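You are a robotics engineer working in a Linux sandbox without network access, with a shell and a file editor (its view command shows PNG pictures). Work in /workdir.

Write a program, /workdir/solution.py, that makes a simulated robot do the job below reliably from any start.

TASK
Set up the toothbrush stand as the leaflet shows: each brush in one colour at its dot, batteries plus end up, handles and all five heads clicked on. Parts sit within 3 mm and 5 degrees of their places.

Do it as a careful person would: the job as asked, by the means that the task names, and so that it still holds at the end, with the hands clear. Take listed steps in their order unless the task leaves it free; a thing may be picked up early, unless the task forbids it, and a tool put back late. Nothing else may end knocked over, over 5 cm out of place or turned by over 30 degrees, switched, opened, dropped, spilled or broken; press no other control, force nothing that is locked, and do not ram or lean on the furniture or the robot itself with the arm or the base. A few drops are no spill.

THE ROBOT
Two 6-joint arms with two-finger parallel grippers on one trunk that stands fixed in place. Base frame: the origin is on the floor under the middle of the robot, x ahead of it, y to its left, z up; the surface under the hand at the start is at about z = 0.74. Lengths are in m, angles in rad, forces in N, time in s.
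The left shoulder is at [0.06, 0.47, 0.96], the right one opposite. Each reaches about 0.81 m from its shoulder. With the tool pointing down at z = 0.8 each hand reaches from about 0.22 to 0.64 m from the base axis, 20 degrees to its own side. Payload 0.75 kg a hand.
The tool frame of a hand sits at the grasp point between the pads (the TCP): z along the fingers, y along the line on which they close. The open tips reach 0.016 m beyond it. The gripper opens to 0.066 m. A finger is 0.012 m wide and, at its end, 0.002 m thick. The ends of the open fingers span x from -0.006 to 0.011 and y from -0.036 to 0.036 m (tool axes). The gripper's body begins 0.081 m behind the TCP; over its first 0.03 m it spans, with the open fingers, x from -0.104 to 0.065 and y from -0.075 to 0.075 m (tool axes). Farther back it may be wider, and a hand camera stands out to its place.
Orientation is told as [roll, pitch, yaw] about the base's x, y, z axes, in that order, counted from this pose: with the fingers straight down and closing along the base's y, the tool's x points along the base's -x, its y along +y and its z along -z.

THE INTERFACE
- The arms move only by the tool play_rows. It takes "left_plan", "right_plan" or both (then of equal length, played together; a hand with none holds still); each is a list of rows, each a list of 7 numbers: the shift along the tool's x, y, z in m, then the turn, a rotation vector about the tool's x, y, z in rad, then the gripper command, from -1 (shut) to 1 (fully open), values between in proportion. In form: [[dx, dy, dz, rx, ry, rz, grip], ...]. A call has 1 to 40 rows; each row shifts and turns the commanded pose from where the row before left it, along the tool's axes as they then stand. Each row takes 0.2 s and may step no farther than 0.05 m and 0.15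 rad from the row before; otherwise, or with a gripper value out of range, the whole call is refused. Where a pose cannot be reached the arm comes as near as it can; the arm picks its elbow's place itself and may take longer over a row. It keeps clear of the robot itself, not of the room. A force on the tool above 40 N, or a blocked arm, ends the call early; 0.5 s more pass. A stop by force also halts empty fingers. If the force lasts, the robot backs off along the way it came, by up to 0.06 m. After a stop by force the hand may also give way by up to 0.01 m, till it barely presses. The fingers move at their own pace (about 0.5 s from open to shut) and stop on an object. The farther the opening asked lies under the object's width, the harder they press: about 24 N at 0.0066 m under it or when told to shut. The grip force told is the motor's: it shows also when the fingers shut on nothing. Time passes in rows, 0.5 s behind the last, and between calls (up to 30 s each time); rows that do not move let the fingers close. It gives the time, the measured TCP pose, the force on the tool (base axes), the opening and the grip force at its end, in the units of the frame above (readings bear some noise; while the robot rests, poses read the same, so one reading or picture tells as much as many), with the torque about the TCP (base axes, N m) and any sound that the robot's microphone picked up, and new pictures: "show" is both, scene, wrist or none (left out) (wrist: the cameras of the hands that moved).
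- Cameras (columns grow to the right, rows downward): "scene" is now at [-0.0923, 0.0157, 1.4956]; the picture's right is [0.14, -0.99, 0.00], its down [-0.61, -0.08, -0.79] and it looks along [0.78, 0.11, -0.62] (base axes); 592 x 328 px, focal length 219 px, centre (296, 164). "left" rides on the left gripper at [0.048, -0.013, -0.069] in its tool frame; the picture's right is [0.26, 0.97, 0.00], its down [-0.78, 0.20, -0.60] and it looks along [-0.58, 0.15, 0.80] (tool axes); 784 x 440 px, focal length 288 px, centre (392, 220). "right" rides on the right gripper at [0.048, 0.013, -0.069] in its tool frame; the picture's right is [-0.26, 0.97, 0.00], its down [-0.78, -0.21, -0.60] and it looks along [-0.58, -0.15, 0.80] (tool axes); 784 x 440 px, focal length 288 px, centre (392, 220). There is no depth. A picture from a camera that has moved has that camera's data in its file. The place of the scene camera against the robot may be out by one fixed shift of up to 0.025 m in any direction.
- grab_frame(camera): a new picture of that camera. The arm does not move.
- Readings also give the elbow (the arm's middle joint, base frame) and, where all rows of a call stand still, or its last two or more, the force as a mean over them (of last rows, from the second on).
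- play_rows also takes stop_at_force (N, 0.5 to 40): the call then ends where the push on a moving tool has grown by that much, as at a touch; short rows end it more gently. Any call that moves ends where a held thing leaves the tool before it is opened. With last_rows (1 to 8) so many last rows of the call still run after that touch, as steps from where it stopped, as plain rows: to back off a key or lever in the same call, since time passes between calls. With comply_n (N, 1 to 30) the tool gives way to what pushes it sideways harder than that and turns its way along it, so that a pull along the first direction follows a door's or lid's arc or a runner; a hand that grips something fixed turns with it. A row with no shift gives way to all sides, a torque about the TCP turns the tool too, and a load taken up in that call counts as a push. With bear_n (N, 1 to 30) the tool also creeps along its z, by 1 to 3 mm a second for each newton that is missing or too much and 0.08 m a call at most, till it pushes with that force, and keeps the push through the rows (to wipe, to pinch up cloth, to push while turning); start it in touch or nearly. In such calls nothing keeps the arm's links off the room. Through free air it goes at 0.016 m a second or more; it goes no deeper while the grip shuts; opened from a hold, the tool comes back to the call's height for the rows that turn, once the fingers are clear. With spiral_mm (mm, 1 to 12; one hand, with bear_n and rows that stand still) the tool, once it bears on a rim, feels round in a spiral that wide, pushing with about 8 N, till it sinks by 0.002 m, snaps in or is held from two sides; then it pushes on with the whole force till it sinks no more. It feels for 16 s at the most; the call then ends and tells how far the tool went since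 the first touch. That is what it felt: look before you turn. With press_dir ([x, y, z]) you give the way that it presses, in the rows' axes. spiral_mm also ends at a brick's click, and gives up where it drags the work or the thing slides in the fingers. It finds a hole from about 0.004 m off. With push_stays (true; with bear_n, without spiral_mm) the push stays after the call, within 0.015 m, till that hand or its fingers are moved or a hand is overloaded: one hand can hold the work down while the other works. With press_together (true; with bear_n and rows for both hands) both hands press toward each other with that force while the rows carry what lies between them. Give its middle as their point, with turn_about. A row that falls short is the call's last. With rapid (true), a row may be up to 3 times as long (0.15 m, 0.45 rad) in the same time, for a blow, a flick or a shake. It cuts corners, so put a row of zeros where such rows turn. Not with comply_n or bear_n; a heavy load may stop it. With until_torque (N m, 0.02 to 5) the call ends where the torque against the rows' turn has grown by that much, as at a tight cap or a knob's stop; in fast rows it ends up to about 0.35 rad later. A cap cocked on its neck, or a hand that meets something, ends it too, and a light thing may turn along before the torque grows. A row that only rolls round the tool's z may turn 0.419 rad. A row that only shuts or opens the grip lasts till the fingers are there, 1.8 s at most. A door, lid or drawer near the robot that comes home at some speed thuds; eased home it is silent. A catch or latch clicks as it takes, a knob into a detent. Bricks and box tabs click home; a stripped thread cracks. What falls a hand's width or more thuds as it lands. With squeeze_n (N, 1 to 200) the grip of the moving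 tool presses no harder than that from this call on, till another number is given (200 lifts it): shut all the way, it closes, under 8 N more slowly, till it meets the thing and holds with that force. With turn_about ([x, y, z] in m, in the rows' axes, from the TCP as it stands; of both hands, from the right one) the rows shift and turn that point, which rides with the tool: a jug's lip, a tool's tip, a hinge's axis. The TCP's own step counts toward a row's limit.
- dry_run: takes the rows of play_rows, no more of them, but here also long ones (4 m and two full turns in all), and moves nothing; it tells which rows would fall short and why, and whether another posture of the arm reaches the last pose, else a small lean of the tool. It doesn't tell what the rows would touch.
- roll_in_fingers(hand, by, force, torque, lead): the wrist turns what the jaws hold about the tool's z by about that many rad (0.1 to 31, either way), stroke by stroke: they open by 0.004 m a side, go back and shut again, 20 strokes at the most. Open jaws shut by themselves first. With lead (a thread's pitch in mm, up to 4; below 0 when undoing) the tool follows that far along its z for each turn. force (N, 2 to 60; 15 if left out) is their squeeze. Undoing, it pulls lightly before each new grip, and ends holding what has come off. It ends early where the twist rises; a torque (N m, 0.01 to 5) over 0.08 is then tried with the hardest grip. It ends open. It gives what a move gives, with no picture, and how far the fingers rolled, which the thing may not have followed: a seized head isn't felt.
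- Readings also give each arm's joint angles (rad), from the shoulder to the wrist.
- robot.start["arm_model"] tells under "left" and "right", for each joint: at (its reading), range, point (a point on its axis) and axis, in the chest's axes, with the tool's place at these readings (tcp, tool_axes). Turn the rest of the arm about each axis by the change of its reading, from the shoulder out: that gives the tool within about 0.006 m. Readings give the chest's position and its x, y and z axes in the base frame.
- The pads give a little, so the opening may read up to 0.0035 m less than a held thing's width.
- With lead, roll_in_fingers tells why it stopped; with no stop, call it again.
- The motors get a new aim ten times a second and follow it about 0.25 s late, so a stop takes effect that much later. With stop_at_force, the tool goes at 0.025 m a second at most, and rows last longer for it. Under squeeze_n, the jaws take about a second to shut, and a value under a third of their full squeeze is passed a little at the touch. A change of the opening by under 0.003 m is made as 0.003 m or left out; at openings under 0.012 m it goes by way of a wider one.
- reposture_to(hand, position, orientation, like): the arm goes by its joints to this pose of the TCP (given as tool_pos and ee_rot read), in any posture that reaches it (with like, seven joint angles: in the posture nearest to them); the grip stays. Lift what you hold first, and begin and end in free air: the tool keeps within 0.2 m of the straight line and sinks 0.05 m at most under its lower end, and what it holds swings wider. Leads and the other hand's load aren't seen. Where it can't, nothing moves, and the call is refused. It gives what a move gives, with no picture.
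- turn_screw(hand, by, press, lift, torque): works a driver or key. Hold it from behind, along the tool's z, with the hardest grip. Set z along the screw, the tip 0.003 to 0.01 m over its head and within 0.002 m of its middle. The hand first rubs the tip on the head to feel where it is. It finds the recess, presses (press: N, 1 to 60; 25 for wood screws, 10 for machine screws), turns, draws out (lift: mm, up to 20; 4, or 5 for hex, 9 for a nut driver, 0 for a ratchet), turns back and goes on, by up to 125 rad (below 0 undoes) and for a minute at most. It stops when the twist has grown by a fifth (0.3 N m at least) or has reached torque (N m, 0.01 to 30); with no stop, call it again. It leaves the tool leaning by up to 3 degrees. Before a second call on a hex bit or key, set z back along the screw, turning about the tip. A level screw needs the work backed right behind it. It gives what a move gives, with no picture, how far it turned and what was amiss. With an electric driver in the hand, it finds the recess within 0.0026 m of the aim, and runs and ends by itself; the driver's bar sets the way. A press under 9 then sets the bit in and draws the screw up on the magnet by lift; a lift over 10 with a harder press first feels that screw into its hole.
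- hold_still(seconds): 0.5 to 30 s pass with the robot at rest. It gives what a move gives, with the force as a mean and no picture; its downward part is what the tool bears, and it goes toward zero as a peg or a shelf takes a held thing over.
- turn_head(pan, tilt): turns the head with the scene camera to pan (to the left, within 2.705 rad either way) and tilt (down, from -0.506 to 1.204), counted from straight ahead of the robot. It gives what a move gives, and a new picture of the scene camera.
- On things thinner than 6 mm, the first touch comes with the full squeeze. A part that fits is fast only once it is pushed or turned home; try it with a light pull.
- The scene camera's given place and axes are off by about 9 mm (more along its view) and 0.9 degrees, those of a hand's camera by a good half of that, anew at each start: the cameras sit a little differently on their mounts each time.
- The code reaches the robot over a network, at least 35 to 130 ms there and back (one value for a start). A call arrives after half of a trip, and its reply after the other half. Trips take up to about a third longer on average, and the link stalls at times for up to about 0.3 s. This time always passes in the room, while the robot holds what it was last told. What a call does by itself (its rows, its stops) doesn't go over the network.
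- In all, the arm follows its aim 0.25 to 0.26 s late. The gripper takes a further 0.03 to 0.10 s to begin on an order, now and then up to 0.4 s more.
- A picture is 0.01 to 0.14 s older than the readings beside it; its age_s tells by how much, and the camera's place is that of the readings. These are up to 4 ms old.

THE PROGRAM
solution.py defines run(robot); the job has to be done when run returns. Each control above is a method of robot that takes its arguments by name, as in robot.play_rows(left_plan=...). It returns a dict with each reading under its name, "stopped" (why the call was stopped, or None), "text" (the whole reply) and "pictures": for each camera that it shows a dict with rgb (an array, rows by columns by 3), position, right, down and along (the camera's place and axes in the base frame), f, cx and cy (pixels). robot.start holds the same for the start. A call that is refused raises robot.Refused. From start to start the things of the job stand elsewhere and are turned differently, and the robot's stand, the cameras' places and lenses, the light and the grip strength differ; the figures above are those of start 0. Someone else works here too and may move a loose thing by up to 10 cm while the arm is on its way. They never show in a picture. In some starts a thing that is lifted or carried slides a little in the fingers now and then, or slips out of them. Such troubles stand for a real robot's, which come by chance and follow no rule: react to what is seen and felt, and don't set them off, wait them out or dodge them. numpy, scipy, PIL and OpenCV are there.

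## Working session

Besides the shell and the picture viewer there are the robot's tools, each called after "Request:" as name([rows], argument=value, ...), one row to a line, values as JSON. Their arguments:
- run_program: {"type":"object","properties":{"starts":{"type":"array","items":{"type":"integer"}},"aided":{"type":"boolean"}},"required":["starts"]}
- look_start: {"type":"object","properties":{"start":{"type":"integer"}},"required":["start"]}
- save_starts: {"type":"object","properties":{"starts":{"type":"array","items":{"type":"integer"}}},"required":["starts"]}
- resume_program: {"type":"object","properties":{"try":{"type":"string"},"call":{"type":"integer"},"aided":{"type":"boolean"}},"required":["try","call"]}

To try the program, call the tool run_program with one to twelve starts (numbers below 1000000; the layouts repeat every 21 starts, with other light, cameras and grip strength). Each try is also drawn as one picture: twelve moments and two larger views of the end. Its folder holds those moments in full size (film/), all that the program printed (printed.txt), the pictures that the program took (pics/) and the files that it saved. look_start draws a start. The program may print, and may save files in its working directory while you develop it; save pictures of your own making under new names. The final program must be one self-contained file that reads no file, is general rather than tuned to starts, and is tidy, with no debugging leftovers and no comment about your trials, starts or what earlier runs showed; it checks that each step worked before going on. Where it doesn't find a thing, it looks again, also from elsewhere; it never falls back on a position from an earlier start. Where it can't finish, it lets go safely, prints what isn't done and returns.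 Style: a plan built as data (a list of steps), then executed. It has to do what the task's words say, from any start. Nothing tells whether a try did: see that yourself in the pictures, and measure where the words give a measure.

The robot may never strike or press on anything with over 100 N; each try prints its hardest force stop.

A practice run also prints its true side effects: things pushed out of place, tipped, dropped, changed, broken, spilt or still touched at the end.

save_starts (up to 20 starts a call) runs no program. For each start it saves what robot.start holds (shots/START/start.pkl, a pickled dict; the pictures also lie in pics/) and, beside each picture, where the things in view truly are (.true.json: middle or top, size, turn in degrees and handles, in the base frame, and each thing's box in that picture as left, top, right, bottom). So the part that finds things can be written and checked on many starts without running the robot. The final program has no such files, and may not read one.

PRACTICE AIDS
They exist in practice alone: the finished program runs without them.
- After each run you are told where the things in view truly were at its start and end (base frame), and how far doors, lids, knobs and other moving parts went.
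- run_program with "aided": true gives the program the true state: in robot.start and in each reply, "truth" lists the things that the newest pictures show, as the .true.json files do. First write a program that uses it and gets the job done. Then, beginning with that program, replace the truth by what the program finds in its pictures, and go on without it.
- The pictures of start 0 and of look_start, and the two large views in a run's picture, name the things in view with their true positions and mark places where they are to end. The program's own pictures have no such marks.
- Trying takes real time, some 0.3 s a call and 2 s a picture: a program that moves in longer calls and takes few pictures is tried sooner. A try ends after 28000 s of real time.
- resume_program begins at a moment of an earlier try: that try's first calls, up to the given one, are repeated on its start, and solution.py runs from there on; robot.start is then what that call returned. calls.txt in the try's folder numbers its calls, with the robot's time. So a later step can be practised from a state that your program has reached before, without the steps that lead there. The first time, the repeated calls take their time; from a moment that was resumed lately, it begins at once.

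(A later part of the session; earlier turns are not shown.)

Request:
run_program(starts=[3,26,30,35,1,7,10,18], aided=true)

```text
start 3: the program ran to its end; ended at 2337 s after 1266 calls; force stops 0; side effects: none; picture: runs/028_start3/film.png
truly, at the start (base frame, m): toothbrush stand middle [0.466, -0.113, 0.759], turned -147.0 degrees; blue battery case middle [0.343, 0.251, 0.762], turned 175.0 degrees; battery middle [0.664, 0.139, 0.765], turned -43.0 degrees; blue marker ring middle [0.55, -0.527, 0.764], turned 122.0 degrees; pink battery case middle [0.472, 0.4, 0.753], turned -7.0 degrees; battery middle [0.755, 0.246, 0.765], turned -49.0 degrees; pink marker ring middle [0.491, -0.432, 0.764], turned 122.0 degrees; green battery case middle [0.57, 0.091, 0.762], turned -51.0 degrees; battery middle [0.684, -0.202, 0.765], turned 8.0 degrees; green marker ring middle [0.521, -0.48, 0.764], turned 122.0 degrees; dust hood middle [0.764, -0.425, 0.782], turned 106.0 degrees; rinsing cup middle [0.331, -0.434, 0.781], turned -58.0 degrees; toothpaste tube middle [0.606, -0.299, 0.801], turned -19.0 degrees; blue brush handle middle [0.5, 0.207, 0.8], turned -94.0 degrees; pink brush handle middle [0.508, 0.319, 0.8], turned -94.0 degrees; green brush handle middle [0.504, 0.263, 0.8], turned -94.0 degrees
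truly, at the end (base frame, m): toothbrush stand middle [0.355, -0.051, 0.759], turned -142.0 degrees; pink battery case middle [0.391, -0.023, 0.772], turned -43.0 degrees; pink marker ring middle [0.391, -0.022, 0.872], turned 70.0 degrees; green battery case middle [0.348, -0.057, 0.772], turned -131.0 degrees; green marker ring middle [0.348, -0.056, 0.872], turned 38.0 degrees; dust hood middle [0.299, -0.095, 0.804], turned -142.0 degrees; rinsing cup middle [0.24, -0.141, 0.801], turned 169.0 degrees; toothpaste tube middle [0.48, 0.046, 0.817], turned -144.0 degrees; blue brush handle middle [0.435, 0.011, 0.84], turned -142.0 degrees; pink brush handle middle [0.391, -0.023, 0.84], turned -141.0 degrees; green brush handle middle [0.348, -0.057, 0.84], turned -142.0 degrees; brush head middle [0.347, -0.056, 0.912], turned -141.0 degrees; brush head middle [0.39, -0.022, 0.912], turned -143.0 degrees; brush head middle [0.434, 0.012, 0.912], turned -142.0 degrees; peg board middle [0.539, -0.464, 0.752], turned -58.0 degrees; handle board middle [0.447, 0.267, 0.749], turned -94.0 degrees
n117 [ 0.5 -1.7 -1.8] [ 0.5  0.1 -0. ]
 sits tube 0.92 0.92 [ 0.57 -2.26 -1.84]
TRUE toothpaste tube [-0.7  0.5 -0. ] yaw -2.0 tilt 0 stand [0.355, -0.051] -142.0
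MARK 19 1219
STEP cup cup cup [('right', 0.1, 16, 56)] call 1219 t2245 cpu169
  [1224]pre cup m0.83/0.83 n126 [-1.4 -0.   2.9] [-0.   0.  -0.2]
  [1228]pre cup m0.67/0.67 n143 [ 0.1 -0.4 -1.2] [-0.1 -0.   0.1]
 at [ 0.54 -0.2  -0.4 ]
 grip [-0.4 -1.  -0.6  4.   2.2  0.1] 55.8 8.3
 lift [-0.2, 0.5, -2.9] [-0.53  0.71  2.1 ]
  [1232]held cup m0.74/0.74 n131 [-0.8 -0.  -0.8] [ 0.  -1.6 -0. ]
  [1236]held cup m0.52/0.52 n128 [-0.  -0.1  0.2] [ 0.1 -0.2 -0. ]
  [1236]stand stand m0.89/0.94 n48 [-1.1 -0.3 -1.2] [ 0.   0.  -0.1]
 miss [  1.31  -0.26 -19.36] [-0.5 -0.6 -0. ]
 spotter [ 52.91 225.7   62.12] 0.96
  [1239]held cup m0.53/0.53 n129 [ 0. -0.  0.] [ 0.  0. -0.]
  [1239]stand stand m0.86/0.93 n46 [-0.7  0.4 -0.3] [ 0.  0. -0.]
  [1240]stand stand m0.85/0.90 n157 [ 1.6 -1.6  0.1] [ 0.1 -0.3 -0. ]
  [1240]side cup m0.92/0.92 n47 [-0.5  0.1  0.1] [-0.1 -0.5 -0. ]
 miss [  2.28   0.29 -18.43] [-0.5 -0.1 -0. ]
  [1242]held cup m0.60/0.60 n124 [-0.2  0.2 -1.3] [ 0.1 -0.9 -0. ]
  [1242]stand stand m0.88/0.93 n51 [-1.2  0.  -1.2] [ 0.1  0.  -0.1]
  [1243]stand stand m0.85/0.90 n157 [ 1.8 -1.7  0.6] [ 0.1 -0.3 -0. ]
  [1243]side cup m0.85/0.85 n47 [-0.9  0.1 -1.2] [-0.1 -0.5 -0. ]
 miss [ -0.16  -0.67 -13.71] [ 0.1 -0.3  0. ]
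   8:7.1(2) [ 0.6 -0.5]   4:3.5(1) [ 0.3 -0.2]   2:1.8(1) [-0.1 -0.1]
  [1247]held cup m0.61/0.61 n106 [ 1.1  0.2 -1.5] [ 0.1  0.1 -0. ]
  [1247]stand stand m0.78/0.89 n55 [-1.3 -0.1 -1.2] [ 0.1  0.  -0.1]
  [1248]stand stand m0.84/0.89 n158 [ 2.1 -1.8  1.2] [ 0.1 -0.4 -0. ]
  [1248]side cup m0.88/0.88 n27 [-1.2  0.2 -1.8] [-0.1 -0.3 -0. ]
 miss [-0.45  0.05 -1.27] [0.1 0.5 0. ]
 ENTRY cup [-0.5  0. ] -5.7
   4N:-1.6(9) [0.1 0.2] 0.0    4N:-3.6(10) [0.2 0.1] -0.1    4N:-5.5(10) [-0.1  0.2] -0.1 
  [1253]held cup m0.57/0.57 n102 [ 0.3  1.  -5.2] [-0.3 -0.2  0.1]
  [1253]stand stand m0.77/0.88 n55 [-1.2 -0.3 -1.5] [ 0.1  0.  -0.1]
  [1254]stand stand m0.84/0.89 n158 [ 2.2 -1.8  1.7] [ 0.1 -0.5 -0. ]
  [1254]side cup m0.83/0.83 n25 [-1.2  0.1 -1.9] [-0.2 -0.5 -0. ]
 miss [-0.36 -0.05  2.3 ] [ 0.3  0.3 -0. ]
  [1257]stand stand m0.76/0.85 n53 [-0.7  0.2 -1. ] [-0.  -0.  -0.1]
  [1257]base cup m0.68/0.68 n105 [ 1.5 -0.4  0.9] [-0.3 -0.2 -0. ]
 sits cup 0.68 0.68 [ 1.35 -0.16  0.93]
TRUE rinsing cup [ 0.   0.1 -0. ] yaw -49.0 tilt 0 stand [0.355, -0.051] -142.0
END call 1266 t2337 cpu173

start 26: the program ran to its end; ended at 2844 s after 1561 calls; force stops 0; side effects: none; picture: runs/028_start26/film.png
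truly, at the start (base frame, m): toothbrush stand middle [0.561, -0.01, 0.759], turned -176.0 degrees; blue battery case middle [0.679, 0.233, 0.762], turned 114.0 degrees; battery middle [0.548, 0.556, 0.765], turned -41.0 degrees; blue marker ring middle [0.473, -0.372, 0.764], turned 86.0 degrees; pink battery case middle [0.453, 0.504, 0.762], turned -10.0 degrees; battery middle [0.558, 0.128, 0.765], turned -16.0 degrees; pink marker ring middle [0.482, -0.26, 0.764], turned 86.0 degrees; green battery case middle [0.431, 0.145, 0.762], turned 42.0 degrees; battery middle [0.541, 0.197, 0.765], turned -165.0 degrees; green marker ring middle [0.478, -0.316, 0.764], turned 86.0 degrees; dust hood middle [0.651, -0.247, 0.782], turned -120.0 degrees; rinsing cup middle [0.508, -0.16, 0.781], turned -94.0 degrees; toothpaste tube middle [0.421, -0.134, 0.801], turned 151.0 degrees; blue brush handle middle [0.5, 0.286, 0.8], turned -75.0 degrees; pink brush handle middle [0.471, 0.394, 0.8], turned -75.0 degrees; green brush handle middle [0.485, 0.34, 0.8], turned -75.0 degrees
truly, at the end (base frame, m): toothbrush stand middle [0.384, -0.045, 0.759], turned -156.0 degrees; pink battery case middle [0.426, -0.028, 0.772], turned -157.0 degrees; green battery case middle [0.375, -0.05, 0.772], turned -126.0 degrees; dust hood middle [0.319, -0.074, 0.804], turned 24.0 degrees; rinsing cup middle [0.25, -0.104, 0.801], turned 99.0 degrees; toothpaste tube middle [0.525, 0.029, 0.818], turned -156.0 degrees; blue brush handle middle [0.476, -0.005, 0.84], turned -157.0 degrees; pink brush handle middle [0.426, -0.028, 0.84], turned -156.0 degrees; green brush handle middle [0.375, -0.05, 0.84], turned -158.0 degrees; brush head middle [0.374, -0.048, 0.912],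 turned -158.0 degrees; brush head middle [0.425, -0.026, 0.912], turned -157.0 degrees; brush head middle [0.475, -0.003, 0.912], turned -157.0 degrees; handle board middle [0.428, 0.326, 0.749], turned -75.0 degrees; peg board middle [0.504, -0.319, 0.752], turned -95.0 degrees
-0.1 -1.6]
  [1520]pre cup m0.97/0.97 n142 [ 0.5  0.4 -0.6] [ 0.  -0.1 -4.4]
 at [-0.82  0.72  0.17]
 grip [ 2.   0.6  0.4 -0.  -2.6 -2. ] 55.0 8.5
 lift [1.3, -0.1, -2.6] [-2.36 -0.2  -4.5 ]
  [1524]held cup m0.95/0.95 n128 [ 2.2  0.2 -0.8] [ 0.  -0.2  0. ]
  [1528]held cup m0.82/0.82 n124 [-0.3  0.   0.2] [-0.  -0.3  0. ]
  [1528]stand stand m0.97/0.97 n32 [-0.1  0.4  0.5] [-0. -0. -0.]
 miss [  0.97  -1.77 -19.7 ] [-0.1 -0.3  0. ]
 spotter [ 45.98 227.22  62.12] 0.9
  [1531]held cup m0.83/0.83 n126 [ 0. -0.  0.] [ 0.  0. -0.]
  [1531]stand stand m1.00/1.00 n31 [0.6 1.2 1.7] [-0.  0. -0.]
  [1532]stand stand m0.67/0.79 n195 [-0.8 -0.2 -0.3] [-0.1 -0.  -0. ]
  [1532]side cup m0.91/0.91 n70 [-0.7 -0.  -0.9] [-0.7 -0.3  0. ]
 miss [  2.45  -1.   -17.61] [ 0.5 -0.  -0. ]
  [1534]held cup m0.80/0.80 n125 [ 0.4  0.3 -1. ] [ 0.6 -0.  -0.2]
  [1534]stand stand m0.99/0.99 n31 [-0.3  0.1  0.7] [-0.  0. -0.]
  [1535]stand stand m0.66/0.79 n191 [-1.4  0.5 -0.7] [-0. -0. -0.]
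  [1535]side cup m0.81/0.81 n71 [-0.8 -0.1 -0.9] [-0.4 -0.5 -0. ]
 miss [ -0.82  -1.5  -12.23] [-0.3  0.2 -0. ]
  [1537]held cup m0.83/0.83 n123 [ 0.6  0.1 -1.1] [ 0.6 -0.2 -0.3]
  [1537]stand stand m0.98/0.98 n32 [-0.4 -0.   0.5] [-0.  0. -0.]
  [1538]stand stand m0.67/0.80 n192 [-1.7  0.6 -1. ] [ 0.  -0.  -0.1]
  [1538]side cup m0.81/0.81 n72 [-0.7 -0.  -0.9] [-0.5 -0.4  0. ]
 miss [ -0.67   0.14 -10.62] [-0. -0.  0.]
   7:6.9(1) [-1.2  1.2]   3:2.9(1) [-1.5  0.3]   2:2.6(2) [-1.4  0.3]
  [1542]held cup m0.79/0.79 n107 [ 2.3  0.1 -1.7] [ 0.6  1.6 -0.3]
  [1542]stand stand m0.99/0.99 n31 [-0.2  0.4  0.6] [ 0. -0. -0.]
  [1543]stand stand m0.66/0.80 n192 [-2.1  0.9 -1. ] [ 0.  -0.  -0.1]
  [1543]side cup m0.86/0.86 n46 [-0.8 -0.1 -1.1] [-0.4 -0.3 -0. ]
 miss [ 0.02 -0.59 -2.44] [-0.7  1.3 -0. ]
 ENTRY cup [ 0.  -0.6] -4.6
   0N:-0.5(0) [-0.9 -0.6] 0.2    4N:-3.0(9) [-0.7 -0.1] -0.2    4N:-4.6(10) [-0.9 -0.1] -0.4 
  [1548]held cup m0.79/0.79 n97 [ 0.4  0.5 -4.4] [ 0.2  0.6 -0.1]
  [1548]stand stand m1.00/1.00 n29 [-0.3  0.2  0.7] [-0.  0. -0.]
  [1549]stand stand m0.66/0.80 n191 [-2.2  1.  -0.8] [ 0.  -0.  -0.1]
  [1549]side cup m0.85/0.85 n41 [-0.3  0.1  0. ] [-0.1 -0.6 -0. ]
 miss [-0.25  0.13  0.9 ] [-0.2  0.8  0. ]
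  [1552]stand stand m0.97/0.97 n32 [-0.3  0.1  0.2] [-0. -0. -0.]
  [1552]base cup m0.85/0.85 n100 [ 1.1 -0.1  1. ] [ 0.2 -0.2  0. ]
 sits cup 0.85 0.85 [ 0.96 -0.23  1.05]
TRUE rinsing cup [ 0.4 -0.6  0. ] yaw -105.0 tilt 0 stand [0.384, -0.045] -156.0
END call 1561 t2844 cpu214

start 30: the program ran to its end; ended at 2011 s after 1082 calls; force stops 0; side effects: none; picture: runs/028_start30/film.png
truly, at the start (base frame, m): toothbrush stand middle [0.449, 0.206, 0.759], turned -146.0 degrees; blue battery case middle [0.67, 0.622, 0.762], turned -133.0 degrees; battery middle [0.429, 0.694, 0.765], turned -136.0 degrees; blue marker ring middle [0.521, -0.194, 0.764], turned 96.0 degrees; pink battery case middle [0.649, 0.416, 0.762], turned -50.0 degrees; battery middle [0.689, 0.477, 0.765], turned 155.0 degrees; pink marker ring middle [0.51, -0.083, 0.764], turned 96.0 degrees; green battery case middle [0.395, 0.45, 0.762], turned -46.0 degrees; battery middle [0.666, 0.206, 0.765], turned -161.0 degrees; green marker ring middle [0.515, -0.138, 0.764], turned 96.0 degrees; dust hood middle [0.314, -0.118, 0.782], turned 109.0 degrees; rinsing cup middle [0.699, -0.059, 0.781], turned -164.0 degrees; toothpaste tube middle [0.437, -0.014, 0.801], turned 99.0 degrees; blue brush handle middle [0.587, 0.471, 0.8], turned -88.0 degrees; pink brush handle middle [0.583, 0.583, 0.8], turned -88.0 degrees; green brush handle middle [0.585, 0.527, 0.8], turned -88.0 degrees
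truly, at the end (base frame, m): toothbrush stand middle [0.377, 0.01, 0.759], turned -137.0 degrees; blue battery case middle [0.45, 0.079, 0.772], turned 106.0 degrees; blue marker ring middle [0.45, 0.079, 0.872], turned 156.0 degrees; pink battery case middle [0.41, 0.04, 0.772], turned -144.0 degrees; pink marker ring middle [0.41, 0.04, 0.872], turned 85.0 degrees; green marker ring middle [0.37, 0.004, 0.872], turned 62.0 degrees; dust hood middle [0.325, -0.039, 0.804], turned 43.0 degrees; rinsing cup middle [0.699, -0.059, 0.781], turned -164.0 degrees; toothpaste tube middle [0.492, 0.118, 0.817], turned -141.0 degrees; blue brush handle middle [0.45, 0.079, 0.84], turned -136.0 degrees; pink brush handle middle [0.41, 0.04, 0.84], turned -139.0 degrees; green brush handle middle [0.37, 0.004, 0.84], turned -137.0 degrees; brush head middle [0.369, 0.005, 0.912], turned -136.0 degrees; brush head middle [0.409, 0.042, 0.912], turned -139.0 degrees; brush head middle [0.449, 0.08, 0.912], turned -138.0 degrees; handle board middle [0.529, 0.526, 0.749], turned -87.0 degrees
and stand m0.83/0.91 n113 [-0.3  0.  -0.4] [-0.  0. -0.]
  [1046]side tube m0.71/0.68 n100 [0.8 1.4 4.1] [-1.2  0.6  1. ]
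 miss [ -0.5   -0.44 -25.98] [ 1.4 -0.5 -1.2]
  [1048]held tube m0.57/0.58 n185 [-0.   0.4  3.1] [0.2 0.1 0. ]
  [1048]stand stand m0.70/0.71 n79 [-0.4 -0.6 -0.2] [-0.  0.  0.]
  [1049]stand stand m0.86/0.92 n108 [-1.  -0.3 -0.3] [-0.1  0.   0. ]
  [1049]side tube m0.72/0.73 n104 [0.5 1.  3. ] [-1.  -0.2  0.8]
 miss [ -1.04   0.86 -18.63] [ 0.7  0.1 -0.6]
  [1054]held tube m0.52/0.51 n165 [0.2 0.8 3.5] [ 0.3  1.2 -0.1]
  [1054]stand stand m0.92/0.94 n76 [-0.2 -0.7 -0.3] [-0.  0.  0.]
  [1055]stand stand m0.76/0.86 n108 [-2.  -0.   0.7] [-0.  0.  0.]
  [1055]side tube m0.72/0.74 n104 [0.4 1.  3.4] [-1.1  0.5  0.7]
 miss [  2.46  -0.34 -11.4 ] [-0.1 -0.3 -0.7]
  [1057]held tube m0.50/0.48 n185 [0.1 0.7 2.8] [ 0.6  1.9 -0.2]
  [1057]stand stand m0.95/0.96 n88 [-0.2 -0.5 -0.3] [-0.  0.  0.]
  [1058]stand stand m0.83/0.91 n107 [-2.1 -0.2  1. ] [-0. -0.  0.]
  [1058]side tube m0.68/0.70 n105 [0.3 0.8 2.7] [-1.3  0.7  0.9]
 miss [ -0.24   0.83 -16.56] [-0.3  0.5 -0.9]
   11:11.0(-1) [ 0.2 -1.7]   7:4.9(1) [-1.1 -0.4]   6:4.7(1) [-1.1 -0.3]
  [1062]held tube m0.47/0.46 n160 [0.6 0.7 2.3] [-0.  1.  0.]
  [1062]stand stand m0.91/0.94 n77 [-0.4 -0.6 -0.5] [-0.  0.  0.]
  [1063]stand stand m0.83/0.91 n108 [-2.2 -0.1  1.4] [ 0. -0.  0.]
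  [1063]side tube m0.73/0.75 n84 [0.4 0.6 2.4] [-1.1  0.4  0.8]
 miss [ 0.76 -0.41 -4.97] [ 0.2  0.1 -1.1]
 ENTRY tube [ 0.8 -0.4] -6.0
   0N:1.5(-1) [1.1 0.9] 0.3    4N:-0.1(12) [0.5 0.7] 0.1    4N:-0.2(13) [0.4 0.6] 0.1 
  [1068]held tube m0.45/0.45 n150 [-0.   0.5  2.6] [ 0.3  0.9 -0.1]
  [1068]stand stand m0.93/0.96 n84 [-0.6 -0.8 -0.5] [-0.  0. -0.]
  [1069]stand stand m0.75/0.86 n108 [-2.2  0.1  1.7] [ 0. -0.  0.]
  [1069]side tube m0.67/0.70 n83 [0.5 0.7 2.6] [-1.   0.4  0.7]
 miss [-1.34 -0.38 -1.15] [ 0.1  0.3 -0.7]
  [1072]stand stand m0.97/0.98 n111 [-0.4 -0.3  0.2] [-0.1  0.1 -0.2]
  [1072]base tube m0.52/0.50 n146 [1.4 1.8 5.1] [ 0.6 -0.2 -0. ]
 sits tube 0.52 0.5 [1.12 1.18 5.12]
DOUBT
  [1077]stand stand m0.88/0.94 n211 [ 0.2 -0.5  0.2] [-0.1  0.1 -0.1]
  [1077]base tube m0.55/0.53 n120 [1.2 1.6 1.1] [ 0.2 -0.2 -0. ]
 sits tube 0.55 0.53 [1.04 1.3  1.07]
TRUE toothpaste tube [-0.3 -0.6  0. ] yaw -4.0 tilt 0 stand [0.377, 0.01] -137.0
MARK 19 1078
TROUBLE DeadEnd('no way to bring the cup to its place') 1078
Not done: cup at the cup socket: no way to bring the cup to its place
END call 1082 t2011 cpu159

start 35: the program ran to its end; ended at 2575 s after 1324 calls; force stops 0; side effects: none; picture: runs/028_start35/film.png
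truly, at the start (base frame, m): toothbrush stand middle [0.534, 0.036, 0.759], turned -93.0 degrees; blue battery case middle [0.443, 0.222, 0.762], turned -152.0 degrees; battery middle [0.624, 0.221, 0.765], turned -109.0 degrees; blue marker ring middle [0.419, -0.42, 0.764], turned 106.0 degrees; pink battery case middle [0.458, 0.463, 0.762], turned -56.0 degrees; battery middle [0.439, 0.125, 0.765], turned 97.0 degrees; pink marker ring middle [0.388, -0.312, 0.764], turned 106.0 degrees; green battery case middle [0.423, 0.313, 0.762], turned -27.0 degrees; battery middle [0.642, 0.179, 0.765], turned -94.0 degrees; green marker ring middle [0.404, -0.366, 0.764], turned 106.0 degrees; dust hood middle [0.497, -0.202, 0.782], turned 100.0 degrees; rinsing cup middle [0.724, -0.466, 0.781], turned 79.0 degrees; toothpaste tube middle [0.344, 0.027, 0.801], turned -8.0 degrees; blue brush handle middle [0.599, 0.288, 0.8], turned -88.0 degrees; pink brush handle middle [0.595, 0.399, 0.8], turned -88.0 degrees; green brush handle middle [0.597, 0.343, 0.8], turned -88.0 degrees
truly, at the end (base frame, m): toothbrush stand middle [0.427, -0.008, 0.759], turned -124.0 degrees; blue battery case middle [0.482, 0.075, 0.772], turned 71.0 degrees; blue marker ring middle [0.482, 0.075, 0.872], turned -146.0 degrees; pink battery case middle [0.452, 0.03, 0.772], turned -179.0 degrees; pink marker ring middle [0.452, 0.03, 0.872], turned 56.0 degrees; green battery case middle [0.421, -0.016, 0.772], turned -150.0 degrees; green marker ring middle [0.421, -0.016, 0.872], turned 178.0 degrees; dust hood middle [0.387, -0.067, 0.804], turned -124.0 degrees; rinsing cup middle [0.346, -0.129, 0.801], turned 65.0 degrees; toothpaste tube middle [0.514, 0.123, 0.817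], turned -131.0 degrees; blue brush handle middle [0.482, 0.075, 0.84], turned -122.0 degrees; pink brush handle middle [0.452, 0.03, 0.84], turned -123.0 degrees; green brush handle middle [0.421, -0.016, 0.84], turned -122.0 degrees; brush head middle [0.42, -0.015, 0.912], turned -123.0 degrees; brush head middle [0.45, 0.031, 0.912], turned -124.0 degrees; brush head middle [0.481, 0.076, 0.912], turned -124.0 degrees
0.008] -124.0
MARK 19 1276
STEP cup cup cup [('right', 0.1, 24, 56)] call 1276 t2488 cpu183
  [1280]pre cup m0.94/0.94 n116 [-2.  -0.1  1.6] [-0.   0.5  0.2]
  [1284]pre cup m0.88/0.88 n141 [ 0.5  0.  -0.2] [0.3 0.1 0.3]
 at [0.21 0.57 0.46]
 grip [ 0.6 -0.  -0.2  0.8 -3.5 -1.9] 54.7 8.1
 lift [4.5, -0.4, -3.4] [ 0.79 -0.2  -3.86]
  [1288]held cup m0.91/0.91 n124 [ 1.8  0.5 -1. ] [-0.2  0.6  0.2]
  [1292]held cup m0.56/0.56 n123 [-0.3 -0.3  0.3] [ 0.3 -0.4 -0.2]
  [1292]slip cup m0.36/0.36 n122 [-0.5 -0.3  0.5] [-0.3  0.5  0.1]
  [1292]slip cup m0.15/0.15 n149 [-73.6   2.5 -17. ] [  1.4 -72.7   0.5]
  [1292]stand stand m1.00/1.00 n15 [0.1 0.1 0. ] [-0. -0. -0.]
 miss [ -1.32  -0.51 -18.96] [0.2 0.2 0. ]
 spotter [-44.91 254.46 131.66] 0.78
  [1295]held cup m0.56/0.56 n123 [ 0.   0.1 -0. ] [-0.1  0.1  0.1]
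  [1295]stand stand m1.00/1.00 n15 [0.9 0.2 0.3] [-0.  0. -0.]
  [1296]stand stand m0.85/0.92 n146 [ 0.7 -0.9  0.6] [ 0. -0. -0.]
  [1296]side cup m0.73/0.73 n52 [ 0.7 -0.3 -0.9] [0.2 0.3 0. ]
 miss [ -1.25  -0.22 -17.73] [-0.1 -0.1  0. ]
  [1299]held cup m0.58/0.58 n123 [ 0.6  0.2 -1.3] [-0.   0.2  0. ]
  [1299]stand stand m1.00/1.00 n17 [ 0.6 -0.2 -0.4] [ 0.  -0.  -0.1]
  [1300]stand stand m0.82/0.89 n154 [ 1.5 -1.9  3.1] [-0.  -0.1  0. ]
  [1300]side cup m0.75/0.75 n49 [ 0.7 -0.3 -0.8] [ 0.4  0.2 -0. ]
 miss [ -0.14  -0.57 -11.42] [-0.5 -0.5  0. ]
   8:7.8(1) [-0.1 -0.6]   4:4.0(1) [-0.1 -0.4]   2:2.7(1) [-0.4 -0.6]
  [1304]held cup m0.59/0.59 n115 [ 0.5  0.2 -1.1] [ 0.2 -0.2 -0.1]
  [1304]stand stand m1.00/0.99 n21 [ 0.4 -0.3  0.1] [ 0.1 -0.  -0.1]
  [1305]stand stand m0.85/0.92 n156 [ 1.9 -2.5  4.3] [-0.  -0.1  0. ]
  [1305]side cup m0.77/0.77 n30 [ 0.6 -0.2 -0.7] [ 0.1  0.2 -0. ]
 miss [ 0.11  0.24 -2.31] [0.2 0.2 0. ]
 ENTRY cup [0.1 0.2] -4.7
   0N:-0.2(3) [-0.9  0.1] -0.1    4N:-2.2(11) [-0.   0.1] 0.5    4N:-3.9(10) [-0.2  0. ] 0.5    4N:-4.5(13) [-0.2  0.1] 0.6 
  [1311]held cup m0.56/0.56 n105 [-0.1  0.2 -3.6] [-0.1  0.8  0. ]
  [1311]stand stand m0.99/0.99 n28 [ 0.3 -0.2  0.4] [ 0.1 -0.  -0.1]
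  [1312]stand stand m0.83/0.91 n159 [ 2.2 -2.8  5.5] [-0.1 -0.1  0. ]
  [1312]side cup m0.72/0.72 n28 [ 1.  -0.3 -1.4] [ 0.  -0.1  0. ]
 miss [-0.02  0.25  2.65] [ 0.1 -0.3 -0. ]
  [1315]stand stand m1.00/1.00 n42 [0.4 0.2 0.5] [ 0.1 -0.  -0.1]
  [1315]base cup m0.67/0.67 n103 [-0.9  0.  -0.1] [0.  0.3 0. ]
 sits cup 0.67 0.67 [-0.67  0.02 -0.09]
TRUE rinsing cup [-0.4  0.5 -0. ] yaw -171.0 tilt 0 stand [0.427, -0.008] -124.0
END call 1324 t2575 cpu187

start 1: the program ran to its end; ended at 3601 s after 2201 calls; force stops 0; side effects: tb paste is still touched; picture: runs/028_start1/film.png
truly, at the start (base frame, m): toothbrush stand middle [0.464, 0.069, 0.759], turned 166.0 degrees; blue battery case middle [0.378, 0.311, 0.762], turned 100.0 degrees; battery middle [0.344, 0.419, 0.765], turned -32.0 degrees; blue marker ring middle [0.437, -0.401, 0.764], turned 121.0 degrees; pink battery case middle [0.395, 0.212, 0.762], turned -133.0 degrees; battery middle [0.422, -0.114, 0.765], turned -168.0 degrees; pink marker ring middle [0.38, -0.305, 0.764], turned 121.0 degrees; green battery case middle [0.669, 0.277, 0.762], turned -78.0 degrees; battery middle [0.588, -0.071, 0.765], turned 125.0 degrees; green marker ring middle [0.409, -0.353, 0.764], turned 121.0 degrees; dust hood middle [0.62, -0.23, 0.782], turned 12.0 degrees; rinsing cup middle [0.685, -0.437, 0.781], turned -88.0 degrees; toothpaste tube middle [0.542, -0.182, 0.801], turned -158.0 degrees; blue brush handle middle [0.591, 0.205, 0.8], turned -90.0 degrees; pink brush handle middle [0.592, 0.317, 0.8], turned -90.0 degrees; green brush handle middle [0.592, 0.261, 0.8], turned -90.0 degrees
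truly, at the end (base frame, m): toothbrush stand middle [0.405, -0.004, 0.759], turned -167.0 degrees; dust hood middle [0.335, -0.021, 0.804], turned 13.0 degrees; rinsing cup middle [0.685, -0.437, 0.781], turned -88.0 degrees; toothpaste tube middle [0.423, 0.48, 0.801], turned 102.0 degrees; blue brush handle middle [0.503, 0.02, 0.84], turned -164.0 degrees; pink brush handle middle [0.449, 0.007, 0.84], turned -166.0 degrees; green brush handle middle [0.396, -0.006, 0.84], turned -165.0 degrees; brush head middle [0.396, -0.004, 0.912], turned -166.0 degrees; brush head middle [0.449, 0.008, 0.912], turned -166.0 degrees; brush head middle [0.502, 0.021, 0.912], turned -165.0 degrees; handle board middle [0.531, 0.263, 0.749], turned -90.0 degrees; peg board middle [0.426, -0.337, 0.752], turned -59.0 degrees; dropper insert middle [0.453, 0.916, 0.759], turned 90.0 degrees
-0.7(11) [8.8 1.2]   -5:-0.7(11) [8.8 1.2]   -5:-0.7(12) [8.8 1.2]   -5:-0.7(11) [8.8 1.2]   -5:-0.7(10) [8.8 1.2]   -5:-0.7(12) [8.8 1.2]   -5:-0.7(12) [8.8 1.2]   -5:-0.7(11) [8.8 1.2]   -5:-0.7(12) [8.8 1.2]   -5:-0.7(12) [8.8 1.2]   -5:-0.7(11) [8.8 1.2]   -5:-0.7(11) [8.8 1.2]   -5:-0.7(12) [8.9 1.2]   -5:-0.7(12) [8.9 1.2]   -5:-0.7(12) [8.9 1.2]   -5:-0.7(12) [8.9 1.2]   -5:-0.7(11) [8.9 1.2]   -5:-0.7(12) [8.9 1.2]   -5:-0.7(12) [8.9 1.2]   -5:-1.0(12) [8.9 1.2]   -5:-1.0(12) [8.9 1.2]   -5:-1.0(11) [8.9 1.2]   -5:-1.0(11) [8.9 1.2]   -5:-1.0(11) [8.9 1.2]   -5:-1.0(11) [8.9 1.2]   -5:-1.0(12) [8.9 1.2]   -5:-1.0(12) [8.9 1.2]   -5:-1.0(12) [8.9 1.2]   -5:-1.0(11) [8.9 1.2]   -5:-1.0(11) [8.9 1.2]   -5:-1.0(11) [8.9 1.2]   -5:-1.0(12) [8.9 1.2]   -5:-1.0(12) [8.9 1.2]   -5:-1.0(12) [8.9 1.2]   -5:-1.0(11) [8.9 1.2]   -5:-1.0(11) [8.9 1.2]   -5:-1.0(11) [8.9 1.2]   -5:-1.0(12) [8.9 1.2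]   -5:-1.0(12) [8.9 1.2]   -5:-1.0(12) [8.9 1.2]   -5:-1.0(10) [8.9 1.2]   -5:-1.0(11) [8.9 1.2]   -5:-1.0(12) [8.9 1.2]   -5:-1.0(11) [8.9 1.2]   -5:-1.0(12) [8.9 1.2]   -5:-1.0(12) [8.9 1.2]   -5:-1.0(13) [8.9 1.2]   -5:-1.0(10) [8.9 1.2]   -5:-1.0(12) [8.9 1.2]   -5:-1.0(12) [8.9 1.2]   -5:-1.0(11) [8.9 1.2]   -5:-1.0(11) [8.9 1.2]   -5:-1.0(11) [8.9 1.2]   -5:-1.0(12) [8.9 1.2]   -5:-1.0(11) [8.9 1.2]   -5:-1.0(13) [8.9 1.2]   -5:-1.0(12) [8.9 1.2]   -5:-1.0(12) [8.9 1.2]   -5:-1.0(11) [8.9 1.2]   -5:-1.0(12) [8.9 1.2]   -5:-1.0(11) [8.9 1.2]   -5:-1.0(13) [8.9 1.2]   -5:-1.0(13) [8.9 1.2]   -5:-1.0(12) [8.9 1.2]   -5:-1.0(12) [8.9 1.2]   -5:-1.0(12) [8.9 1.2]   -5:-1.0(12) [8.9 1.2]   -5:-1.0(11) [8.9 1.2]   -5:-1.0(12) [8.9 1.2]   -5:-1.0(12) [8.9 1.2]   -5:-1.0(11) [8.9 1.2]   -5:-1.0(12) [8.9 1.2]   -5:-1.0(12) [8.9 1.2]   -5:-1.0(12) [8.9 1.2]   -5:-1.0(12) [8.9 1.2]   -5:-1.0(11) [8.9 1.2]   -5:-1.0(11) [8.9 1.2]   -5:-1.0(11) [8.9 1.2]   -5:-1.0(12) [8.9 1.2]   -5:-1.0(11) [8.9 1.2]   -5:-1.0(13) [8.9 1.2]   -5:-1.0(11) [8.9 1.2]   -5:-1.0(12) [8.9 1.2]   -5:-1.0(12) [8.9 1.2]   -5:-1.0(11) [8.9 1.2]   -5:-1.0(11) [8.9 1.2]   -5:-1.0(11) [8.9 1.2]   -5:-1.0(11) [8.9 1.2]   -5:-1.0(12) [8.9 1.2]   -5:-1.0(11) [8.9 1.2]   -5:-1.0(10) [8.9 1.2]   -5:-1.0(11) [8.9 1.2]   -5:-1.0(12) [8.9 1.2]   -5:-1.0(12) [8.9 1.2]   -5:-1.0(11) [8.9 1.2]   -5:-1.0(11) [8.9 1.2]   -5:-1.0(12) [8.9 1.2]   -5:-1.0(12) [8.9 1.2]   -5:-1.0(12) [8.9 1.2]   -5:-1.0(11) [8.9 1.2]   -5:-1.0(11) [8.9 1.2]   -5:-1.0(12) [8.9 1.2]   -5:-1.0(11) [8.9 1.2]CAPPED
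END call 2201 t3601 cpu238

start 7: the program ran to its end; ended at 2501 s after 1321 calls; force stops 0; side effects: tb cup is still touched; picture: runs/028_start7/film.png
truly, at the start (base frame, m): toothbrush stand middle [0.563, 0.098, 0.759], turned 179.0 degrees; blue battery case middle [0.674, 0.247, 0.762], turned 105.0 degrees; battery middle [0.48, 0.533, 0.765], turned -81.0 degrees; pink battery case middle [0.61, 0.23, 0.762], turned 56.0 degrees; battery middle [0.626, 0.42, 0.765], turned 149.0 degrees; pink marker ring middle [0.445, -0.27, 0.764], turned 115.0 degrees; green battery case middle [0.488, 0.188, 0.762], turned 9.0 degrees; battery middle [0.566, 0.549, 0.765], turned 86.0 degrees; dust hood middle [0.686, -0.308, 0.782], turned -159.0 degrees; rinsing cup middle [0.689, -0.124, 0.781], turned -84.0 degrees; toothpaste tube middle [0.526, -0.007, 0.801], turned -70.0 degrees; blue brush handle middle [0.56, 0.338, 0.8], turned -76.0 degrees; pink brush handle middle [0.533, 0.446, 0.8], turned -76.0 degrees; green brush handle middle [0.546, 0.392, 0.8], turned -76.0 degrees; brush head middle [0.484, -0.225, 0.788], turned -65.0 degrees; brush head middle [0.501, -0.261, 0.788], turned -65.0 degrees
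truly, at the end (base frame, m): toothbrush stand middle [0.38, 0.01, 0.759], turned -153.0 degrees; blue battery case middle [0.468, 0.057, 0.772], turned 10.0 degrees; pink battery case middle [0.42, 0.031, 0.772], turned -46.0 degrees; green battery case middle [0.371, 0.005, 0.772], turned -137.0 degrees; dust hood middle [0.316, -0.023, 0.804], turned 27.0 degrees; rinsing cup middle [0.249, -0.057, 0.819], turned -6.0 degrees; toothpaste tube middle [0.269, 0.134, 0.801], turned 3.0 degrees; blue brush handle middle [0.468, 0.057, 0.84], turned -152.0 degrees; pink brush handle middle [0.42, 0.031, 0.84], turned -153.0 degrees; green brush handle middle [0.371, 0.005, 0.84], turned -153.0 degrees; brush head middle [0.37, 0.007, 0.912], turned -153.0 degrees; brush head middle [0.419, 0.032, 0.912], turned -154.0 degrees; brush head middle [0.468, 0.058, 0.912], turned -155.0 degrees; peg board middle [0.489, -0.307, 0.752], turned -66.0 degrees
3.58]
  [1266]pre tube m0.78/0.79 n221 [ 0.4 -2.   0. ] [-1.8  0.3  0. ]
 at [-1.39  1.53  3.44]
  [1268]pre tube m0.79/0.80 n220 [-0.2 -1.8  0.1] [-1.8  0.3  0. ]
 at [-1.3   1.65  3.52]
TROUBLE Trouble('the fingers did not get round the tube') 1269
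  [1275]pre tube m0.84/0.91 n126 [ 0.6 -2.3 -2.4] [ 1.  -0.2  1.9]
 inks [0.045, np.float32(0.013802796)]
STEP tube tube tube [('left', 1.3, 16, 28)] call 1276 t2419 cpu192
  [1279]pre tube m0.89/0.93 n147 [ 0.2  2.5 -1.2] [-1.   0.2  0. ]
  [1283]pre tube m0.76/0.77 n212 [-0.4 -1.7  3.2] [-0.8  0.1 -0. ]
 at [-1.41  2.42  3.7 ]
  [1285]pre tube m0.77/0.78 n222 [-0.2 -1.   0.6] [-1.1  0.2  0. ]
 at [-1.48  1.81  3.17]
  [1287]pre tube m0.80/0.81 n224 [-0.2 -1.2  0.1] [-1.6  0.2  0. ]
 at [-1.41  1.3   3.35]
  [1289]pre tube m0.80/0.81 n223 [ 0.1 -1.5  0. ] [-1.9  0.3  0. ]
 at [-0.59  1.25  3.42]
TROUBLE Trouble('the fingers did not get round the tube') 1290
MARK 19 1290
STEP cup cup cup [('right', 2.5, 40, 56)] call 1290 t2442 cpu193
  [1295]pre cup m0.91/0.91 n102 [-0.9  1.5 -1.9] [-0.2  0.6 -0. ]
  [1299]pre cup m0.66/0.66 n132 [0.6 0.1 0.3] [-0.1  0.4 -0.1]
 at [-0.92 -0.76 -0.59]
 grip [ 0.1  0.8  0.7 -3.4 -1.2  1.6] 56.0 8.0
 lift [4.3, 2.6, -2.7] [-0.79  0.9  -5.12]
  [1303]held cup m0.65/0.65 n109 [ 1.2  0.5 -0.2] [-0.   0.3  0.1]
  [1308]held cup m0.54/0.54 n106 [ 0.1 -0.3 -0.3] [ 0.3  1.  -0.4]
  [1308]stand stand m0.60/0.48 n33 [ 0.   0.1 -0.4] [-0.1 -0.  -0. ]
 miss [ -0.83   0.04 -20.16] [ 0.7  0.7 -0. ]
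TROUBLE Stopped('the left hand was stopped: out of reach') 1310
TROUBLE Stopped('the left hand was stopped: out of reach') 1311
TROUBLE Stopped('the left hand was stopped: out of reach') 1312
TROUBLE Stopped('the left hand was stopped: out of reach') 1313
TROUBLE Stopped('the left hand was stopped: out of reach') 1314
TROUBLE Stopped('the left hand was stopped: out of reach') 1315
TROUBLE Stopped('the left hand was stopped: out of reach') 1316
TROUBLE Stopped('the left hand was stopped: out of reach') 1317
TROUBLE Stopped('the left hand was stopped: out of reach') 1318
TROUBLE Stopped('the left hand was stopped: out of reach') 1319
TROUBLE Stopped('the left hand was stopped: out of reach') 1320
TROUBLE Stopped('the left hand was stopped: out of reach') 1321
Not done: tube at the tube socket: the fingers did not get round the tube
Not done: cup at the cup socket: the left hand was stopped: out of reach
Not done: clearing the hands: the left hand was stopped: out of reach
END call 1321 t2501 cpu194

start 10: the program crashed; ended at 1256 s after 649 calls; force stops 0; side effects: none; picture: runs/028_start10/film.png
truly, at the start (base frame, m): toothbrush stand middle [0.574, 0.013, 0.759], turned 132.0 degrees; blue battery case middle [0.683, 0.349, 0.762], turned 164.0 degrees; battery middle [0.428, 0.44, 0.765], turned 48.0 degrees; blue marker ring middle [0.307, -0.323, 0.764], turned 61.0 degrees; pink battery case middle [0.693, 0.271, 0.762], turned -146.0 degrees; battery middle [0.272, 0.118, 0.765], turned 122.0 degrees; pink marker ring middle [0.362, -0.225, 0.764], turned 61.0 degrees; green battery case middle [0.708, 0.219, 0.762], turned 49.0 degrees; battery middle [0.506, 0.46, 0.765], turned -72.0 degrees; green marker ring middle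 [0.335, -0.274, 0.764], turned 61.0 degrees; dust hood middle [0.684, -0.245, 0.782], turned 157.0 degrees; rinsing cup middle [0.576, -0.343, 0.781], turned 90.0 degrees; toothpaste tube middle [0.584, -0.223, 0.801], turned 116.0 degrees; blue brush handle middle [0.593, 0.236, 0.8], turned -91.0 degrees; pink brush handle middle [0.594, 0.348, 0.8], turned -91.0 degrees; green brush handle middle [0.594, 0.292, 0.8], turned -91.0 degrees
truly, at the end (base frame, m): toothbrush stand middle [0.394, -0.057, 0.759], turned 169.0 degrees; blue marker ring middle [0.307, -0.323, 0.764], turned 61.0 degrees; pink battery case middle [0.438, -0.066, 0.772], turned -158.0 degrees; green battery case middle [0.384, -0.055, 0.772], turned -21.0 degrees; green marker ring middle [0.335, -0.274, 0.764], turned 61.0 degrees; dust hood middle [0.684, -0.245, 0.782], turned 157.0 degrees; rinsing cup middle [0.576, -0.343, 0.781], turned 90.0 degrees; toothpaste tube middle [0.584, -0.223, 0.801], turned 116.0 degrees; blue brush handle middle [0.492, -0.076, 0.84], turned 173.0 degrees; pink brush handle middle [0.593, 0.348, 0.8], turned -91.0 degrees; green brush handle middle [0.592, 0.292, 0.8], turned -91.0 degrees; brush head middle [0.421, -0.231, 0.788], turned -119.0 degrees; brush head middle [0.402, -0.266, 0.788], turned -119.0 degrees; brush head middle [0.382, -0.301, 0.788], turned -119.0 degrees; brush head middle [0.363, -0.335, 0.788], turned -119.0 degrees; brush head middle [0.343, -0.37, 0.788], turned -119.0 degrees
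e pink pink handle [('left', 0.2, 32, 24)] call 500 t975 cpu96
  [503]board handle board m0.57/0.58 n266 [ 0.6 -0.3 -1.7] [0.4 0.2 2.3]
  [503]pre pink handle m0.67/0.68 n99 [1.6 0.1 0.1] [ 0.3  0.2 -0. ]
  [507]pre pink handle m0.65/0.00 n82 [-0.  -0.8  0.6] [0.4 0.1 0. ]
TROUBLE Lost('the pink handle is not where it was') 508
STEP handle pink pink handle [('left', 1.1, 32, 24)] call 648 t1240 cpu146
Traceback (most recent call last):
  File "solution.py", line 2640, in run
    try:_run(Recorder(robot))
        ~~~~^^^^^^^^^^^^^^^^^
  File "solution.py", line 2591, in run
    job.run()
    ~~~~~~~^^
  File "solution.py", line 2635, in run
    try:super().run()
        ~~~~~~~~~~~^^
  File "solution.py", line 2584, in run
    self.attempt(f"{step.kind} at the {step.socket} socket", self.do, step)
    ~~~~~~~~~~~~^^^^^^^^^^^^^^^^^^^^^^^^^^^^^^^^^^^^^^^^^^^^^^^^^^^^^^^^^^^
  File "solution.py", line 2575, in attempt
    self.keep_at(action, *arguments)
    ~~~~~~~~~~~~^^^^^^^^^^^^^^^^^^^^
  File "solution.py", line 2500, in keep_at
    while not action(*arguments):
              ~~~~~~^^^^^^^^^^^^
  File "solution.py", line 2550, in do
    fitter.pick(part, move)
    ~~~~~~~~~~~^^^^^^^^^^^^
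  File "solution.py", line 2059, in pick
    self.reach_for(part, move)
    ~~~~~~~~~~~~~~^^^^^^^^^^^^
  File "solution.py", line 2039, in reach_for
    hand.settle(tool @ back, tool[:3, 2], 1.5 * MM, tries=2)
    ~~~~~~~~~~~^^^^^^^^^^^^^^^^^^^^^^^^^^^^^^^^^^^^^^^^^^^^^
  File "solution.py", line 888, in settle
    self.play(commands + commands[-1:])
    ~~~~~~~~~^^^^^^^^^^^^^^^^^^^^^^^^^^
  File "solution.py", line 826, in play
    tools = [self.arm.tool(end) for end in np.linspace(self.command, command, pieces + 1)]
                                           ~~~~~~~~~~~^^^^^^^^^^^^^^^^^^^^^^^^^^^^^^^^^^^
numpy._core._exceptions._ArrayMemoryError: Unable to allocate 7.25 PiB for an array with shape (1020477827098957,) and data type float64

start 18: the program ran to its end; ended at 2187 s after 1179 calls; force stops 0; side effects: none; picture: runs/028_start18/film.png
truly, at the start (base frame, m): toothbrush stand middle [0.456, 0.002, 0.759], turned 38.0 degrees; blue battery case middle [0.505, 0.439, 0.762], turned 20.0 degrees; battery middle [0.664, 0.114, 0.765], turned 105.0 degrees; blue marker ring middle [0.388, -0.369, 0.764], turned 95.0 degrees; pink battery case middle [0.547, 0.382, 0.762], turned -73.0 degrees; battery middle [0.644, 0.398, 0.765], turned -78.0 degrees; pink marker ring middle [0.378, -0.258, 0.764], turned 95.0 degrees; green battery case middle [0.624, 0.192, 0.762], turned 157.0 degrees; battery middle [0.7, 0.268, 0.765], turned 127.0 degrees; green marker ring middle [0.383, -0.314, 0.764], turned 95.0 degrees; dust hood middle [0.515, -0.401, 0.782], turned 164.0 degrees; rinsing cup middle [0.64, -0.474, 0.781], turned -97.0 degrees; toothpaste tube middle [0.604, -0.333, 0.801], turned 117.0 degrees; blue brush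 handle middle [0.547, 0.254, 0.8], turned -70.0 degrees; pink brush handle middle [0.509, 0.359, 0.8], turned -70.0 degrees; green brush handle middle [0.528, 0.306, 0.8], turned -70.0 degrees
truly, at the end (base frame, m): toothbrush stand middle [0.373, -0.019, 0.759], turned 26.0 degrees; blue battery case middle [0.284, -0.064, 0.772], turned 34.0 degrees; blue marker ring middle [0.284, -0.064, 0.872], turned -76.0 degrees; pink battery case middle [0.333, -0.039, 0.772], turned -25.0 degrees; green battery case middle [0.382, -0.014, 0.772], turned 52.0 degrees; dust hood middle [0.438, 0.014, 0.804], turned -154.0 degrees; rinsing cup middle [0.504, 0.046, 0.801], turned -78.0 degrees; toothpaste tube middle [0.233, -0.089, 0.817], turned 24.0 degrees; blue brush handle middle [0.284, -0.064, 0.84], turned 26.0 degrees; pink brush handle middle [0.333, -0.039, 0.84], turned 27.0 degrees; green brush handle middle [0.382, -0.014, 0.84], turned 26.0 degrees; brush head middle [0.285, -0.065, 0.912], turned 29.0 degrees; brush head middle [0.383, -0.015, 0.912], turned 24.0 degrees; brush head middle [0.334, -0.041, 0.912], turned 26.0 degrees; peg board middle [0.409, -0.315, 0.752], turned -86.0 degrees; handle board middle [0.473, 0.286, 0.749], turned -70.0 degrees
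.3 -0. ]
 spotter [ -6.04 193.09  51.76] 0.99
  [1137]held cup m0.74/0.74 n119 [ 0.  -0.  -0.1] [ 0.   0.1 -0. ]
  [1137]stand stand m0.93/0.93 n27 [0.5 0.4 1.4] [ 0. -0.  0.]
  [1138]stand stand m0.89/0.94 n179 [-0.4 -0.  -0.2] [-0.2 -0.  -0.1]
  [1138]side cup m0.90/0.90 n82 [ 0.6  0.2 -0.1] [0.  0.2 0. ]
 miss [  0.63   0.91 -16.52] [ 0.3 -0.6 -0. ]
  [1143]held cup m0.84/0.84 n98 [ 0.6  0.4 -0.6] [ 0.1  0.1 -0.1]
  [1143]stand stand m1.00/1.00 n22 [-0.2 -0.  -0.5] [-0.  0.  0.]
  [1144]stand stand m0.89/0.94 n180 [-1.1  0.1  0.4] [-0.2  0.  -0. ]
  [1144]side cup m0.88/0.88 n82 [ 0.8  0.3 -0.1] [0.3 0.  0. ]
 miss [ -0.84  -1.68 -12.78] [-0.2 -0.  -0. ]
  [1149]held cup m0.79/0.79 n97 [ 0.6  0.4 -0.6] [ 0.1  0.2 -0.1]
  [1149]stand stand m0.93/0.93 n21 [-0.1 -0.  -0.4] [-0.  0.  0.]
  [1150]stand stand m0.90/0.92 n189 [-0.9 -0.   1.1] [-0.2  0.  -0. ]
  [1150]side cup m0.88/0.88 n81 [ 0.8  0.3 -0. ] [0.2 0.  0. ]
 miss [  0.57  -1.64 -11.32] [-0.1 -0.  -0. ]
  [1155]held cup m0.80/0.80 n83 [ 0.7  0.4 -0.6] [ 0.1  0.3 -0.1]
  [1155]stand stand m0.96/0.96 n16 [-0.4 -0.1 -0.6] [-0.  0.  0.]
  [1156]stand stand m0.90/0.93 n196 [-0.6 -0.2  1.6] [-0.2 -0.  -0. ]
  [1156]side cup m0.85/0.85 n81 [ 0.9  0.3 -0. ] [ 0.3 -0.3  0. ]
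 miss [ 0.18 -0.58 -8.77] [-0. -0.  0.]
   7:8.3(0) [-0.3  0.6]   3:5.1(2) [-0.1  0.8]   2:0.9(0) [-0.2 -0.1]
  [1160]held cup m0.81/0.81 n46 [-0.5  0.2 -0.1] [ 0.1 -0.9 -0.1]
  [1160]stand stand m0.44/0.38 n6 [-0.4  0.2 -0.4] [-0.  0.  0.]
  [1161]stand stand m0.90/0.92 n199 [-0.5 -0.2  1.8] [-0.2 -0.1 -0. ]
  [1161]side cup m0.87/0.87 n56 [-0.1  0.  -0. ] [-0.4  0.4 -0. ]
 miss [ 0.36 -0.25 -0.95] [-0.2  0.2 -0. ]
 ENTRY cup [ 0.4 -0.2] -6.1
   4N:-0.7(7) [-0.5 -0. ] 0.1    4N:-3.3(6) [-0.1  0.7] 0.3    4N:-6.0(6) [0.5 0.9] 0.2 
  [1166]held cup m0.10/0.10 n25 [-1.3  0.6  1.6] [ 0.4  1.4 -0.3]
  [1166]slip cup m0.45/0.45 n61 [-16.6   0.5   6.8] [ 0.9  0.2 -1.6]
  [1166]slip cup m0.51/0.51 n129 [-78.2  -1.5 -21.8] [ -1.5 -85.8  -0.7]
  [1166]stand stand m0.00/0.00 n0 [0. 0. 0.] [ 0.  0. -0.]
  [1167]stand stand m0.89/0.94 n200 [-0.5 -0.3  1.9] [-0.2 -0.1 -0. ]
  [1167]side cup m0.75/0.75 n50 [ 0.1 -0.2  0.1] [ 1.  -0.6  0.1]
 miss [-0.09 -0.72  6.16] [-1.   0.7 -0. ]
  [1170]stand stand m0.99/0.99 n27 [-0.6 -0.2 -0.3] [0. 0. 0.]
  [1170]base cup m0.83/0.83 n81 [-0.7 -0.4 -0.2] [ 0.  -0.2 -0. ]
 sits cup 0.83 0.83 [-0.84 -0.42 -0.23]
TRUE rinsing cup [0.2 1.  0. ] yaw -104.0 tilt 0 stand [0.373, -0.019] 26.0
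END call 1179 t2187 cpu161
```

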